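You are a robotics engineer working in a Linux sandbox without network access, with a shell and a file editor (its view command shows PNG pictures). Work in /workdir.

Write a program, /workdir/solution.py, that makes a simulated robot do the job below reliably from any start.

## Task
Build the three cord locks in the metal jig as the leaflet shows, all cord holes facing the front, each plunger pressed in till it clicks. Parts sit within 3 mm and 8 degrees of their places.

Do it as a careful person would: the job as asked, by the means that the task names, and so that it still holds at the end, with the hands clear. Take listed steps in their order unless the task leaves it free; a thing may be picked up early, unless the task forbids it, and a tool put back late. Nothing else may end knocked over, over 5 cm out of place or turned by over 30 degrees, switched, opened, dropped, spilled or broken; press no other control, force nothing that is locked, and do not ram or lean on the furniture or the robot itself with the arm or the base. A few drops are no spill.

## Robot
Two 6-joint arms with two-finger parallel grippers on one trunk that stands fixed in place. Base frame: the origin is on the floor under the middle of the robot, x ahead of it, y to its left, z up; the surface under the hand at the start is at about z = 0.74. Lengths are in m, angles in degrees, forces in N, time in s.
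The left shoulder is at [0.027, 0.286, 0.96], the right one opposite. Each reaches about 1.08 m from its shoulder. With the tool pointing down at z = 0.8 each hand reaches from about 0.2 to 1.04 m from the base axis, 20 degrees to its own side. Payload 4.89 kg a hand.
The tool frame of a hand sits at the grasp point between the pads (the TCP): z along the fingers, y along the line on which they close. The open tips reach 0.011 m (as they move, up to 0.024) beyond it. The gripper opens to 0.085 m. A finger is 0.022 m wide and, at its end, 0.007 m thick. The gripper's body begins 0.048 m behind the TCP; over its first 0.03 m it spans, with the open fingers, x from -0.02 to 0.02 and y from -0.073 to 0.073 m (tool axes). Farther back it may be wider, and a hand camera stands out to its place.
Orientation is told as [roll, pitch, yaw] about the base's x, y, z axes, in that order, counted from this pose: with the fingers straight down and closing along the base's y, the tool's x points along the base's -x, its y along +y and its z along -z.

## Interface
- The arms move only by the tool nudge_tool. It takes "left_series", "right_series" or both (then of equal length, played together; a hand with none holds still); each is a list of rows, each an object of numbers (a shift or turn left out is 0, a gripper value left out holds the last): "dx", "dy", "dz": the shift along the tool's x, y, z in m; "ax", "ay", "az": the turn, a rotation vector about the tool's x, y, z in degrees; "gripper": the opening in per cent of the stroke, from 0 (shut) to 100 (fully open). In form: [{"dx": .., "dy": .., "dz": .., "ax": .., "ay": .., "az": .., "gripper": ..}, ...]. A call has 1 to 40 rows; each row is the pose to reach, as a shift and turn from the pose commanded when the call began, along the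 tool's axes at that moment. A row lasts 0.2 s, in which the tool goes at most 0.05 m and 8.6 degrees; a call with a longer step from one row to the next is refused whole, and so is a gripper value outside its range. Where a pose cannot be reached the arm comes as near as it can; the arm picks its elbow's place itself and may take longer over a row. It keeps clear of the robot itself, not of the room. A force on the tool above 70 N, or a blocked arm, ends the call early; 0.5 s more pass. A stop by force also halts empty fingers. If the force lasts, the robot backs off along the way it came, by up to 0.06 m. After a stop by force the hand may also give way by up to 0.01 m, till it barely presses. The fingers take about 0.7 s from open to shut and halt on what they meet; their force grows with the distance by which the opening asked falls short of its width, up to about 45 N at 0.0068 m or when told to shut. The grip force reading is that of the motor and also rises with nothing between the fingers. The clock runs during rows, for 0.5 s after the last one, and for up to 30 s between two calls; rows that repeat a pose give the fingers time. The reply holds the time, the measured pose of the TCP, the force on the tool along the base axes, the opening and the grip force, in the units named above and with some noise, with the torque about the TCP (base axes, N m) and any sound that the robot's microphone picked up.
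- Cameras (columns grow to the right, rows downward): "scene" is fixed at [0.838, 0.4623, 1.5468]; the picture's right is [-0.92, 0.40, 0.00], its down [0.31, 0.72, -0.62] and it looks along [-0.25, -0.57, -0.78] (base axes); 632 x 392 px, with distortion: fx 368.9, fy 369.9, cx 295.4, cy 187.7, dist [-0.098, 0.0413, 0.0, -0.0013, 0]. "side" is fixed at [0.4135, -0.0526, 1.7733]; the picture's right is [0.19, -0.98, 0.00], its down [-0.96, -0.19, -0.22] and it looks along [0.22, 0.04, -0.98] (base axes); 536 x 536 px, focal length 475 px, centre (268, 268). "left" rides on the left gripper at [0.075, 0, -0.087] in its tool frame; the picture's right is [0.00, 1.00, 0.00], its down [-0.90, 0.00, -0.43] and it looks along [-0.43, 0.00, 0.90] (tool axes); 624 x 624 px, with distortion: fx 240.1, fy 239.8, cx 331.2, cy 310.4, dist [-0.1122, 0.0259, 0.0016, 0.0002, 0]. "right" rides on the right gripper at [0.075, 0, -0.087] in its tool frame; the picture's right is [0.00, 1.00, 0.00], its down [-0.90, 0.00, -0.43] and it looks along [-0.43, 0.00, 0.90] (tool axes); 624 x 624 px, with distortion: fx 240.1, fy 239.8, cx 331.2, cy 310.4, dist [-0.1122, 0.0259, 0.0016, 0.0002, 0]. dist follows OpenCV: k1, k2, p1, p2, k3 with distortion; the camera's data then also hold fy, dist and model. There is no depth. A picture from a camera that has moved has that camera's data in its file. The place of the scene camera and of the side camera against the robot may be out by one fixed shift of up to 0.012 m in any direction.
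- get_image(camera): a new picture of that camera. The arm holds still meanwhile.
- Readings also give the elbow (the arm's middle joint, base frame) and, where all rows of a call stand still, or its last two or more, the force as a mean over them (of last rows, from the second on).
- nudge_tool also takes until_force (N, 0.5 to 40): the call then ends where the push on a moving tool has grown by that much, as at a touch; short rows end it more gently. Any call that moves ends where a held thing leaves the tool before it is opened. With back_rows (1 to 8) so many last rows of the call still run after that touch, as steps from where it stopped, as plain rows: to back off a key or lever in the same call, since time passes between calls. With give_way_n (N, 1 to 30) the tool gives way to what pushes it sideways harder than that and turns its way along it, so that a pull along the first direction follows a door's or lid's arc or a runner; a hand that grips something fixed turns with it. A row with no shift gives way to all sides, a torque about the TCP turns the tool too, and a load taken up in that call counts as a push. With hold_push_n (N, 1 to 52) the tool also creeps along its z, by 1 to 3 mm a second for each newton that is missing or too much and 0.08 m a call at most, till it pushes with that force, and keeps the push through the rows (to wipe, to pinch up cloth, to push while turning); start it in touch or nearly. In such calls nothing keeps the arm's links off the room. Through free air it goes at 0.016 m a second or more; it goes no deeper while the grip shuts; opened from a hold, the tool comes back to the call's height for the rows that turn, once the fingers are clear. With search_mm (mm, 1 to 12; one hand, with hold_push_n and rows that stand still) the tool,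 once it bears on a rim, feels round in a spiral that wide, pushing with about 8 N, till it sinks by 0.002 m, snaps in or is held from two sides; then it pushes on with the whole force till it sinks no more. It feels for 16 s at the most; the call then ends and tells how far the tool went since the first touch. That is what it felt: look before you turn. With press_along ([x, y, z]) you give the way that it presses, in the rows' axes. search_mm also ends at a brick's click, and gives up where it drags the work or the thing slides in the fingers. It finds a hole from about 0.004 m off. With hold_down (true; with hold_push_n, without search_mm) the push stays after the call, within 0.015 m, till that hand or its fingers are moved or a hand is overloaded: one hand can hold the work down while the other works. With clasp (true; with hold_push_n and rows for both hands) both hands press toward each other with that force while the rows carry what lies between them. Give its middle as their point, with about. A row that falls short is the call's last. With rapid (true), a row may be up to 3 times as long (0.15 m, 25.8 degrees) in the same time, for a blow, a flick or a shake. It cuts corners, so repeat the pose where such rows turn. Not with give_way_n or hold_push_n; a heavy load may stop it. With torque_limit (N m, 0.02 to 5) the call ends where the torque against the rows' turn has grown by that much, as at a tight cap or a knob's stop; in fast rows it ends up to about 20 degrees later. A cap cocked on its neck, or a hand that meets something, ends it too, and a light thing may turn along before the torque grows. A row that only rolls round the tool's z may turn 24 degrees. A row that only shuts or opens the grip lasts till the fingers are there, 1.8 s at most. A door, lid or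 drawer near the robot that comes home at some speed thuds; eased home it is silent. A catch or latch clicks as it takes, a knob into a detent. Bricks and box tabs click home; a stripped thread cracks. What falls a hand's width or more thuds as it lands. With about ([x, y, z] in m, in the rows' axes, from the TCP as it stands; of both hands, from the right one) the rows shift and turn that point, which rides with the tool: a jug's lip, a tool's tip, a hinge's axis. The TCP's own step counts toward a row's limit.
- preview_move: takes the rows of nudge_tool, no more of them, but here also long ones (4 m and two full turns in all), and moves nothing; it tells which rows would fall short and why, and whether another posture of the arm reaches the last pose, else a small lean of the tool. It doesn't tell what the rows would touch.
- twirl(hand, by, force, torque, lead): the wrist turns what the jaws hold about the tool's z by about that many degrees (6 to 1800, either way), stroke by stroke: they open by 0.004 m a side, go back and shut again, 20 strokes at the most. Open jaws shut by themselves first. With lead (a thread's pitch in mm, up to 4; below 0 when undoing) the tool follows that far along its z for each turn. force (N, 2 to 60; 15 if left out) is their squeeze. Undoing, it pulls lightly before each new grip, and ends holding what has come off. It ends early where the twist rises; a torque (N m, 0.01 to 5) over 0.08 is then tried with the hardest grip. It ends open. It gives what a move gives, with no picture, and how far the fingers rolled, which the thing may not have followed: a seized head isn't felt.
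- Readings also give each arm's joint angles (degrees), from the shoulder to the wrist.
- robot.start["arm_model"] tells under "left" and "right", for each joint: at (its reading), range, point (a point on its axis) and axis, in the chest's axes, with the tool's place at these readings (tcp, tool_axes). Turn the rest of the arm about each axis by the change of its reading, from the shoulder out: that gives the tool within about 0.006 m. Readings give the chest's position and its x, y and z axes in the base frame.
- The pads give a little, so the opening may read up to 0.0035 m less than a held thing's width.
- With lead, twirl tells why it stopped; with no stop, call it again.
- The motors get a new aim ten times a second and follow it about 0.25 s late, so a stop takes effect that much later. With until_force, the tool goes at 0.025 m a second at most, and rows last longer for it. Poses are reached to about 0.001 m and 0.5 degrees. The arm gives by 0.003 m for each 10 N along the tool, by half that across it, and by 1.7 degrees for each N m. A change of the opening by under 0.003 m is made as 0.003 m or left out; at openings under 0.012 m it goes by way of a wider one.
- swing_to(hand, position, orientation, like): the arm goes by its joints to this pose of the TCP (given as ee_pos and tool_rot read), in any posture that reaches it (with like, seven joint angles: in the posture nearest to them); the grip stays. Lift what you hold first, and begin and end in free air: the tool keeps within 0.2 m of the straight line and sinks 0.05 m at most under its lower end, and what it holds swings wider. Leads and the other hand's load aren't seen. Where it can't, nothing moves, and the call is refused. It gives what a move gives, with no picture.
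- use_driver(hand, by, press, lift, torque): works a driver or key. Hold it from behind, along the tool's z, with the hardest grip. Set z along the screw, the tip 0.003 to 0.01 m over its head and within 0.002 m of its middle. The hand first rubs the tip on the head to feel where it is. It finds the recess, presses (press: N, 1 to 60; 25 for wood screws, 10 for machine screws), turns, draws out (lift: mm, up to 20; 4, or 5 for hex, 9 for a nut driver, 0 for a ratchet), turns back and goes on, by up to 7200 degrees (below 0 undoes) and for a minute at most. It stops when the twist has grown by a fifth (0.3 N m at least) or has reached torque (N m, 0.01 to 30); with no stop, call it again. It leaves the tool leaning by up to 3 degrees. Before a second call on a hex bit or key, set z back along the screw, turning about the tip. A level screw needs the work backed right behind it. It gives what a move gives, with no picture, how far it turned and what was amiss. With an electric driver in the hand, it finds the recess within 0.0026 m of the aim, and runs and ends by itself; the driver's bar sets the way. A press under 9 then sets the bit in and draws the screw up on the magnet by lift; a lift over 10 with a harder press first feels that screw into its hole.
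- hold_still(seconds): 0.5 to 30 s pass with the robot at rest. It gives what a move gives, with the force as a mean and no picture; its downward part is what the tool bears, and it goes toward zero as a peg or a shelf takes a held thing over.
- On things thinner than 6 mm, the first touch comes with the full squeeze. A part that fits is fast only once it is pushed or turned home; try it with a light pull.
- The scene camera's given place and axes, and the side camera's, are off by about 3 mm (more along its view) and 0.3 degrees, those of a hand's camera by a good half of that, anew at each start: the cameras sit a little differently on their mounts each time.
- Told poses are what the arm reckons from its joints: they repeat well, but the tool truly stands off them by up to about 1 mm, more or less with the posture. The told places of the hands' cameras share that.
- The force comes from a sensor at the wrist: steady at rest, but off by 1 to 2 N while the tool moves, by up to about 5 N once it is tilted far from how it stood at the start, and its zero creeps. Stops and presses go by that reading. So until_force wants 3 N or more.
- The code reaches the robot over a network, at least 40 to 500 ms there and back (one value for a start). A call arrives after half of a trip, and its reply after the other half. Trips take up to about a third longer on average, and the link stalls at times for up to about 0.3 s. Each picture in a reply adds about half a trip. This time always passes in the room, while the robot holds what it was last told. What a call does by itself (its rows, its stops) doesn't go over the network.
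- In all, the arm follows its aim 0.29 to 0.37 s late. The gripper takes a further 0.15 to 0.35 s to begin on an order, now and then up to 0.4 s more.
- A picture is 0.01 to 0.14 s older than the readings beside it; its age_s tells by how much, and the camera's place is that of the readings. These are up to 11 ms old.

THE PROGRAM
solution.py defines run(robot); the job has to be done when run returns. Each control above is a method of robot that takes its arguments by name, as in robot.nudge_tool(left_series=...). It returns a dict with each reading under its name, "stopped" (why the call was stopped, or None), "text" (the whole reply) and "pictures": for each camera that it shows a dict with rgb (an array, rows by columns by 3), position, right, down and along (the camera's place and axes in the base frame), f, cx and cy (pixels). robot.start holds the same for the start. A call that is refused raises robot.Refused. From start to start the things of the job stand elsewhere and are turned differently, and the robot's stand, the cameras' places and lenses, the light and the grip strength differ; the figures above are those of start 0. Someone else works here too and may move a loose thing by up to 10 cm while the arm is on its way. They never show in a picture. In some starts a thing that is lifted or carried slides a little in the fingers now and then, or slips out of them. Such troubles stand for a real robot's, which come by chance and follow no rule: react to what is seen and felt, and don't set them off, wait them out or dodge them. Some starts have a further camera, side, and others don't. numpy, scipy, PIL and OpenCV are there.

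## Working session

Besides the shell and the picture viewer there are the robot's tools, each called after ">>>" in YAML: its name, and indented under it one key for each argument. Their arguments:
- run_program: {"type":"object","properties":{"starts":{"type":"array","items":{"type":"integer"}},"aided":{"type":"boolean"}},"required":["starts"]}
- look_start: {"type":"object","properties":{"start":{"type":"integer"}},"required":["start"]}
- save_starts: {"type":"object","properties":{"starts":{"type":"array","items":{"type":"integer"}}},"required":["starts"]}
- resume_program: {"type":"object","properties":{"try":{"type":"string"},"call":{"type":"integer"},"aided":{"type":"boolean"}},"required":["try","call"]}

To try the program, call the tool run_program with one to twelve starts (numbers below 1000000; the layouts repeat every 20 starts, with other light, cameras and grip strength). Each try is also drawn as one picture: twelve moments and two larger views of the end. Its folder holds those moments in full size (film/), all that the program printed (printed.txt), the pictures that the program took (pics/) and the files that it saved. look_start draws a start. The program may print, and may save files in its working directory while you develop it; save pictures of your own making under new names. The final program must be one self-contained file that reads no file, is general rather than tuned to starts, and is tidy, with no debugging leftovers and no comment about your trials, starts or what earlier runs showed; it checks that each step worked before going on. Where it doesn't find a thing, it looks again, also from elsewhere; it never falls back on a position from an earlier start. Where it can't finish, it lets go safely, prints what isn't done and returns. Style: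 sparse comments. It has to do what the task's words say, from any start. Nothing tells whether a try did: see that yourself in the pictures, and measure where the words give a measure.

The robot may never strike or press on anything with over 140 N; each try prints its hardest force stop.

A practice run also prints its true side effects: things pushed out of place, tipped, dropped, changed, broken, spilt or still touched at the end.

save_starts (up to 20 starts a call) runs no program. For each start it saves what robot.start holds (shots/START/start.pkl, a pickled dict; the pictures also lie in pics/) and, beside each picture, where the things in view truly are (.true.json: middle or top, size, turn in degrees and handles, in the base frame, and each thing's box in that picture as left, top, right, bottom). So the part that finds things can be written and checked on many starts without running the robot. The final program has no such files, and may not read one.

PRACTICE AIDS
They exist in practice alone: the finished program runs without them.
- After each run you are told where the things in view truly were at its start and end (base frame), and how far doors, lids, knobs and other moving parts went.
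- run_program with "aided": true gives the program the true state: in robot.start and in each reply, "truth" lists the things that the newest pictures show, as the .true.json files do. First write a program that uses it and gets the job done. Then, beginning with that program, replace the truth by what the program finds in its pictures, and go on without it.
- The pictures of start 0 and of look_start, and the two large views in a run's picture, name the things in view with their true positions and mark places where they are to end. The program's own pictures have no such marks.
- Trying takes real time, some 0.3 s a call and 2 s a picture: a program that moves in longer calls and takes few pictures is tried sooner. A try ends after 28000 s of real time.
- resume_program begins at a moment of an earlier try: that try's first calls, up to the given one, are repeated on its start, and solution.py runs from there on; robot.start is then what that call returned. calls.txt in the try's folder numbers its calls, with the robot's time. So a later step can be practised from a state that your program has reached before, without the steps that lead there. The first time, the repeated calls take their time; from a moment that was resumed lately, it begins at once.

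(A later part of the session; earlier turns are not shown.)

>>> run_program:
  starts: [156,157,158,159]
  aided: true

```text
start 156: the program ran to its end; ended at 1044 s after 525 calls; force stops 0; side effects: none; picture: runs/021_start156/film.png
truly, at the start (base frame, m): red cord lock barrel middle [0.776, -0.058, 0.756], turned -82.0 degrees; cord lock spring middle [0.788, 0.019, 0.747], turned 70.0 degrees; black cord lock barrel middle [0.791, 0.07, 0.756], turned -136.0 degrees; cord lock spring middle [0.817, -0.19, 0.747], turned -88.0 degrees; teal cord lock barrel middle [0.654, 0.282, 0.756], turned -111.0 degrees; cord lock spring middle [0.752, 0.059, 0.747], turned -151.0 degrees; red cord lock plunger middle [0.727, -0.288, 0.749], turned -51.0 degrees; black cord lock plunger middle [0.577, -0.229, 0.763], turned -110.0 degrees; teal cord lock plunger middle [0.633, -0.25, 0.763], turned -110.0 degrees; barrel block middle [0.72, 0.205, 0.746], turned -90.0 degrees; spring block middle [0.643, -0.223, 0.746], turned -110.0 degrees; brass bag foot middle [0.66, -0.34, 0.754], turned -90.0 degrees; brass bag foot middle [0.66, -0.4, 0.754], turned -90.0 degrees; brass bag foot middle [0.73, -0.34, 0.754], turned -90.0 degrees; brass bag foot middle [0.73, -0.4, 0.754], turned -90.0 degrees; leaflet middle [0.97, 0.001, 0.873], turned -97.0 degrees
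truly, at the end (base frame, m): red cord lock barrel middle [0.697, 0.08, 0.761], turned -90.0 degrees; black cord lock barrel middle [0.697, 0.02, 0.761], turned -90.0 degrees; cord lock spring middle [0.696, -0.039, 0.756], turned -57.0 degrees; teal cord lock barrel middle [0.696, -0.04, 0.761], turned -90.0 degrees; red cord lock plunger middle [0.697, 0.08, 0.778], turned -90.0 degrees; black cord lock plunger middle [0.697, 0.02, 0.778], turned -91.0 degrees; teal cord lock plunger middle [0.696, -0.04, 0.778], turned -90.0 degrees; brass bag foot middle [0.66, -0.4, 0.754], turned -90.0 degrees; brass bag foot middle [0.66, -0.34, 0.754], turned -90.0 degrees; brass bag foot middle [0.73, -0.4, 0.754], turned -90.0 degrees; spring block middle [0.643, -0.223, 0.746], turned -110.0 degrees; brass bag foot middle [0.73, -0.34, 0.754], turned -90.0 degrees; red bottom panel middle [0.76, -0.57, 0.755], turned -90.0 degrees; barrel block middle [0.72, 0.205, 0.746], turned -90.0 degrees
FAULT drop spring [ 718. -203.  801.] p60
At the teal lock's spring, the spring slipped out of the fingers.
FAULT drop red plunger [ 489. -183.  782.] p96
At the red lock's plunger, the red plunger slipped out of the fingers.
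FAULT drop black plunger [ 588. -209.  793.] p125
At the black lock's plunger, the black plunger slipped out of the fingers.
FAULT drop teal plunger [ 639. -232.  784.] p150
At the teal lock's plunger, the teal plunger slipped out of the fingers.
FAULT weak press p169
All three cord locks are built.

start 157: the program ran to its end; ended at 1518 s after 634 calls; force stops 0; side effects: none; picture: runs/021_start157/film.png
truly, at the start (base frame, m): red cord lock barrel middle [0.664, 0.108, 0.756], turned 96.0 degrees; cord lock spring middle [0.807, 0.062, 0.747], turned 119.0 degrees; black cord lock barrel middle [0.835, 0.0, 0.756], turned -31.0 degrees; cord lock spring middle [0.802, -0.072, 0.747], turned 102.0 degrees; teal cord lock barrel middle [0.64, 0.31, 0.756], turned 63.0 degrees; cord lock spring middle [0.67, -0.087, 0.746], turned -176.0 degrees; red cord lock plunger middle [0.792, -0.197, 0.763], turned -88.0 degrees; black cord lock plunger middle [0.672, -0.201, 0.763], turned -88.0 degrees; teal cord lock plunger middle [0.732, -0.199, 0.763], turned -88.0 degrees; brass bag foot middle [0.71, -0.29, 0.754], turned -90.0 degrees; brass bag foot middle [0.71, -0.35, 0.754], turned -90.0 degrees; spring block middle [0.731, -0.171, 0.746], turned -88.0 degrees; brass bag foot middle [0.78, -0.29, 0.754], turned -90.0 degrees; brass bag foot middle [0.78, -0.35, 0.754], turned -90.0 degrees; barrel block middle [0.77, 0.255, 0.746], turned -90.0 degrees
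truly, at the end (base frame, m): red cord lock barrel middle [0.746, 0.131, 0.761], turned 90.0 degrees; cord lock spring middle [0.746, 0.07, 0.756], turned 102.0 degrees; black cord lock barrel middle [0.746, 0.07, 0.761], turned -90.0 degrees; cord lock spring middle [0.746, 0.01, 0.756], turned 95.0 degrees; teal cord lock barrel middle [0.747, 0.01, 0.761], turned 90.0 degrees; cord lock spring middle [0.746, 0.13, 0.756], turned 14.0 degrees; red cord lock plunger middle [0.746, 0.131, 0.778], turned 90.0 degrees; black cord lock plunger middle [0.746, 0.07, 0.778], turned 88.0 degrees; teal cord lock plunger middle [0.747, 0.01, 0.778], turned -91.0 degrees; brass bag foot middle [0.71, -0.35, 0.754], turned -90.0 degrees; brass bag foot middle [0.71, -0.29, 0.754], turned -90.0 degrees; brass bag foot middle [0.78, -0.35, 0.754], turned -90.0 degrees; red bottom panel middle [0.81, -0.52, 0.755], turned -90.0 degrees; brass bag foot middle [0.78, -0.29, 0.754], turned -90.0 degrees
FAULT drop spring [ 786. -150.  801.] p59
At the black lock's spring, the spring slipped out of the fingers.
FAULT drop spring [ 689. -132.  800.] p89
At the teal lock's spring, the spring slipped out of the fingers.
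FAULT drop red plunger [ 791. -197.  796.] p117
At the red lock's plunger, the red plunger slipped out of the fingers.
At the red lock's plunger, the fingers did not close on the red plunger.
FAULT weak press p162
FAULT drop black plunger [ 674. -191.  798.] p168
At the black lock's plunger, the black plunger slipped out of the fingers.
FAULT weak press p195
FAULT weak press p202
All three cord locks are built.

start 158: the program crashed; ended at 1027 s after 517 calls; force stops 0; side effects: none; picture: runs/021_start158/film.png
truly, at the start (base frame, m): red cord lock barrel middle [0.519, -0.001, 0.756], turned 82.0 degrees; cord lock spring middle [0.475, 0.072, 0.747], turned -7.0 degrees; black cord lock barrel middle [0.667, 0.062, 0.756], turned -76.0 degrees; cord lock spring middle [0.443, -0.173, 0.747], turned -56.0 degrees; teal cord lock barrel middle [0.422, 0.071, 0.756], turned 118.0 degrees; cord lock spring middle [0.549, -0.132, 0.747], turned 123.0 degrees; red cord lock plunger middle [0.746, -0.145, 0.749], turned 54.0 degrees; black cord lock plunger middle [0.552, -0.259, 0.763], turned -85.0 degrees; teal cord lock plunger middle [0.611, -0.254, 0.763], turned -85.0 degrees; spring block middle [0.609, -0.226, 0.746], turned -85.0 degrees; brass bag foot middle [0.56, -0.34, 0.754], turned -90.0 degrees; brass bag foot middle [0.63, -0.34, 0.754], turned -90.0 degrees; brass bag foot middle [0.56, -0.4, 0.754], turned -90.0 degrees; brass bag foot middle [0.63, -0.4, 0.754], turned -90.0 degrees; barrel block middle [0.62, 0.205, 0.746], turned -90.0 degrees; red bottom panel middle [0.66, -0.57, 0.755], turned -90.0 degrees
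truly, at the end (base frame, m): red cord lock barrel middle [0.597, 0.079, 0.761], turned 90.0 degrees; black cord lock barrel middle [0.597, 0.02, 0.761], turned -90.0 degrees; teal cord lock barrel middle [0.596, -0.041, 0.761], turned 90.0 degrees; cord lock spring middle [0.596, -0.04, 0.756], turned 127.0 degrees; red cord lock plunger middle [0.597, 0.079, 0.778], turned 89.0 degrees; black cord lock plunger middle [0.597, 0.02, 0.778], turned -92.0 degrees; teal cord lock plunger middle [0.61, -0.236, 0.767], turned -85.0 degrees; brass bag foot middle [0.56, -0.4, 0.754], turned -90.0 degrees; brass bag foot middle [0.56, -0.34, 0.754], turned -90.0 degrees; brass bag foot middle [0.63, -0.4, 0.754], turned -90.0 degrees; brass bag foot middle [0.63, -0.34, 0.754], turned -90.0 degrees; red bottom panel middle [0.66, -0.57, 0.755], turned -90.0 degrees; spring block middle [0.609, -0.226, 0.746], turned -85.0 degrees; panel rest middle [0.705, -0.57, 0.747], turned -90.0 degrees; barrel block middle [0.62, 0.205, 0.746], turned -90.0 degrees; bottom stiffener middle [0.747, -0.57, 0.756], turned -90.0 degrees
unger [485. -86. 776.] p93
At the red lock's plunger, the red plunger slipped out of the fingers.
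FAULT weak press p116
FAULT drop black plunger [ 551. -260.  798.] p122
At the black lock's plunger, the black plunger slipped out of the fingers.
FAULT drop teal plunger [ 610. -239.  784.] p155
At the teal lock's plunger, the teal plunger slipped out of the fingers.
Not done: plunger of the teal lock.
Traceback (most recent call last):
  File "solution.py", line 1507, in run
    job.build()
    ~~~~~~~~~^^
  File "solution.py", line 1491, in build
    if all(step in self.done for step in STEPS[:index] if step[1] == colour) and self.work_on(kind, colour):
                                                                                 ~~~~~~~~~~~~^^^^^^^^^^^^^^
  File "solution.py", line 1476, in work_on
    if not ((attempt or kind == "spring" and self.stray_spring) and self.fell_in(kind, colour)):
                                                                    ~~~~~~~~~~~~^^^^^^^^^^^^^^
  File "solution.py", line 1454, in fell_in
    if self.inspect(kind, colour) or all(part.colour != colour for part in self.loose()):
       ~~~~~~~~~~~~^^^^^^^^^^^^^^
  File "solution.py", line 1569, in _inspect2
    r = _inspect_(self, kind, colour)
  File "solution.py", line 1430, in inspect
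    there = confirm(views, self.built(kind, colour), 3 * MM) and hollow(views[1:], barrel) < 0.15
            ~~~~~~~^^^^^^^^^^^^^^^^^^^^^^^^^^^^^^^^^^^^^^^^^
  File "solution.py", line 695, in confirm
    part, agreement = fit_outline(views, goal, np.r_[2 * MM, 2 * MM, doubt, [0.002] * 3])
                      ~~~~~~~~~~~^^^^^^^^^^^^^^^^^^^^^^^^^^^^^^^^^^^^^^^^^^^^^^^^^^^^^^^^
  File "solution.py", line 470, in fit_outline
    found, normal, clear = find_edges(image, view, points, outward, reach, 6)
                           ~~~~~~~~~~^^^^^^^^^^^^^^^^^^^^^^^^^^^^^^^^^^^^^^^^
  File "solution.py", line 194, in find_edges
    values = sample(image, uv[:, None] + steps[:, None] * normal[:, None])
  File "solution.py", line 57, in sample
    values = cv2.remap(image, flat, None, cv2.INTER_LINEAR, borderMode=cv2.BORDER_REPLICATE)
cv2.error: OpenCV(4.12.0) /io/opencv/modules/imgproc/src/imgwarp.cpp:1703: error: (-215:Assertion failed) !_map1.empty() in function 'remap'

start 159: the program ran to its end; ended at 1046 s after 524 calls; force stops 0; side effects: none; picture: runs/021_start159/film.png
truly, at the start (base frame, m): red cord lock barrel middle [0.649, -0.052, 0.756], turned 169.0 degrees; cord lock spring middle [0.727, -0.109, 0.747], turned 98.0 degrees; black cord lock barrel middle [0.413, 0.079, 0.756], turned -116.0 degrees; cord lock spring middle [0.52, -0.051, 0.747], turned -92.0 degrees; teal cord lock barrel middle [0.428, -0.014, 0.756], turned 139.0 degrees; cord lock spring middle [0.493, -0.328, 0.747], turned -147.0 degrees; red cord lock plunger middle [0.647, -0.345, 0.763], turned -111.0 degrees; black cord lock plunger middle [0.535, -0.302, 0.763], turned -111.0 degrees; teal cord lock plunger middle [0.591, -0.323, 0.763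], turned -111.0 degrees; brass bag foot middle [0.63, -0.44, 0.754], turned -90.0 degrees; brass bag foot middle [0.63, -0.5, 0.754], turned -90.0 degrees; spring block middle [0.601, -0.297, 0.746], turned -111.0 degrees; brass bag foot middle [0.56, -0.44, 0.754], turned -90.0 degrees; barrel block middle [0.62, 0.105, 0.746], turned -90.0 degrees; brass bag foot middle [0.56, -0.5, 0.754], turned -90.0 degrees; red bottom panel middle [0.66, -0.67, 0.755], turned -90.0 degrees
truly, at the end (base frame, m): red cord lock barrel middle [0.596, -0.02, 0.761], turned 90.0 degrees; cord lock spring middle [0.596, -0.079, 0.756], turned 108.0 degrees; black cord lock barrel middle [0.596, -0.08, 0.761], turned -91.0 degrees; cord lock spring middle [0.596, -0.019, 0.756], turned -78.0 degrees; teal cord lock barrel middle [0.596, -0.141, 0.761], turned 90.0 degrees; cord lock spring middle [0.595, -0.141, 0.756], turned 151.0 degrees; red cord lock plunger middle [0.596, -0.02, 0.778], turned -91.0 degrees; black cord lock plunger middle [0.596, -0.08, 0.778], turned 89.0 degrees; teal cord lock plunger middle [0.596, -0.141, 0.778], turned -92.0 degrees; brass bag foot middle [0.56, -0.44, 0.754], turned -90.0 degrees; brass bag foot middle [0.56, -0.5, 0.754], turned -90.0 degrees; brass bag foot middle [0.63, -0.44, 0.754], turned -90.0 degrees; brass bag foot middle [0.63, -0.5, 0.754], turned -90.0 degrees; spring block middle [0.601, -0.297, 0.746], turned -111.0 degrees; red bottom panel middle [0.66, -0.67, 0.755], turned -90.0 degrees; panel rest middle [0.705, -0.67, 0.747], turned -90.0 degrees
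FAULT drop spring [ 541. -259.  800.] p56
At the black lock's spring, the spring slipped out of the fingers.
FAULT drop spring [ 541. -264.  800.] p86
At the teal lock's spring, the spring slipped out of the fingers.
FAULT weak press p120
FAULT drop black plunger [ 537. -291.  793.] p126
At the black lock's plunger, the black plunger slipped out of the fingers.
All three cord locks are built.
```

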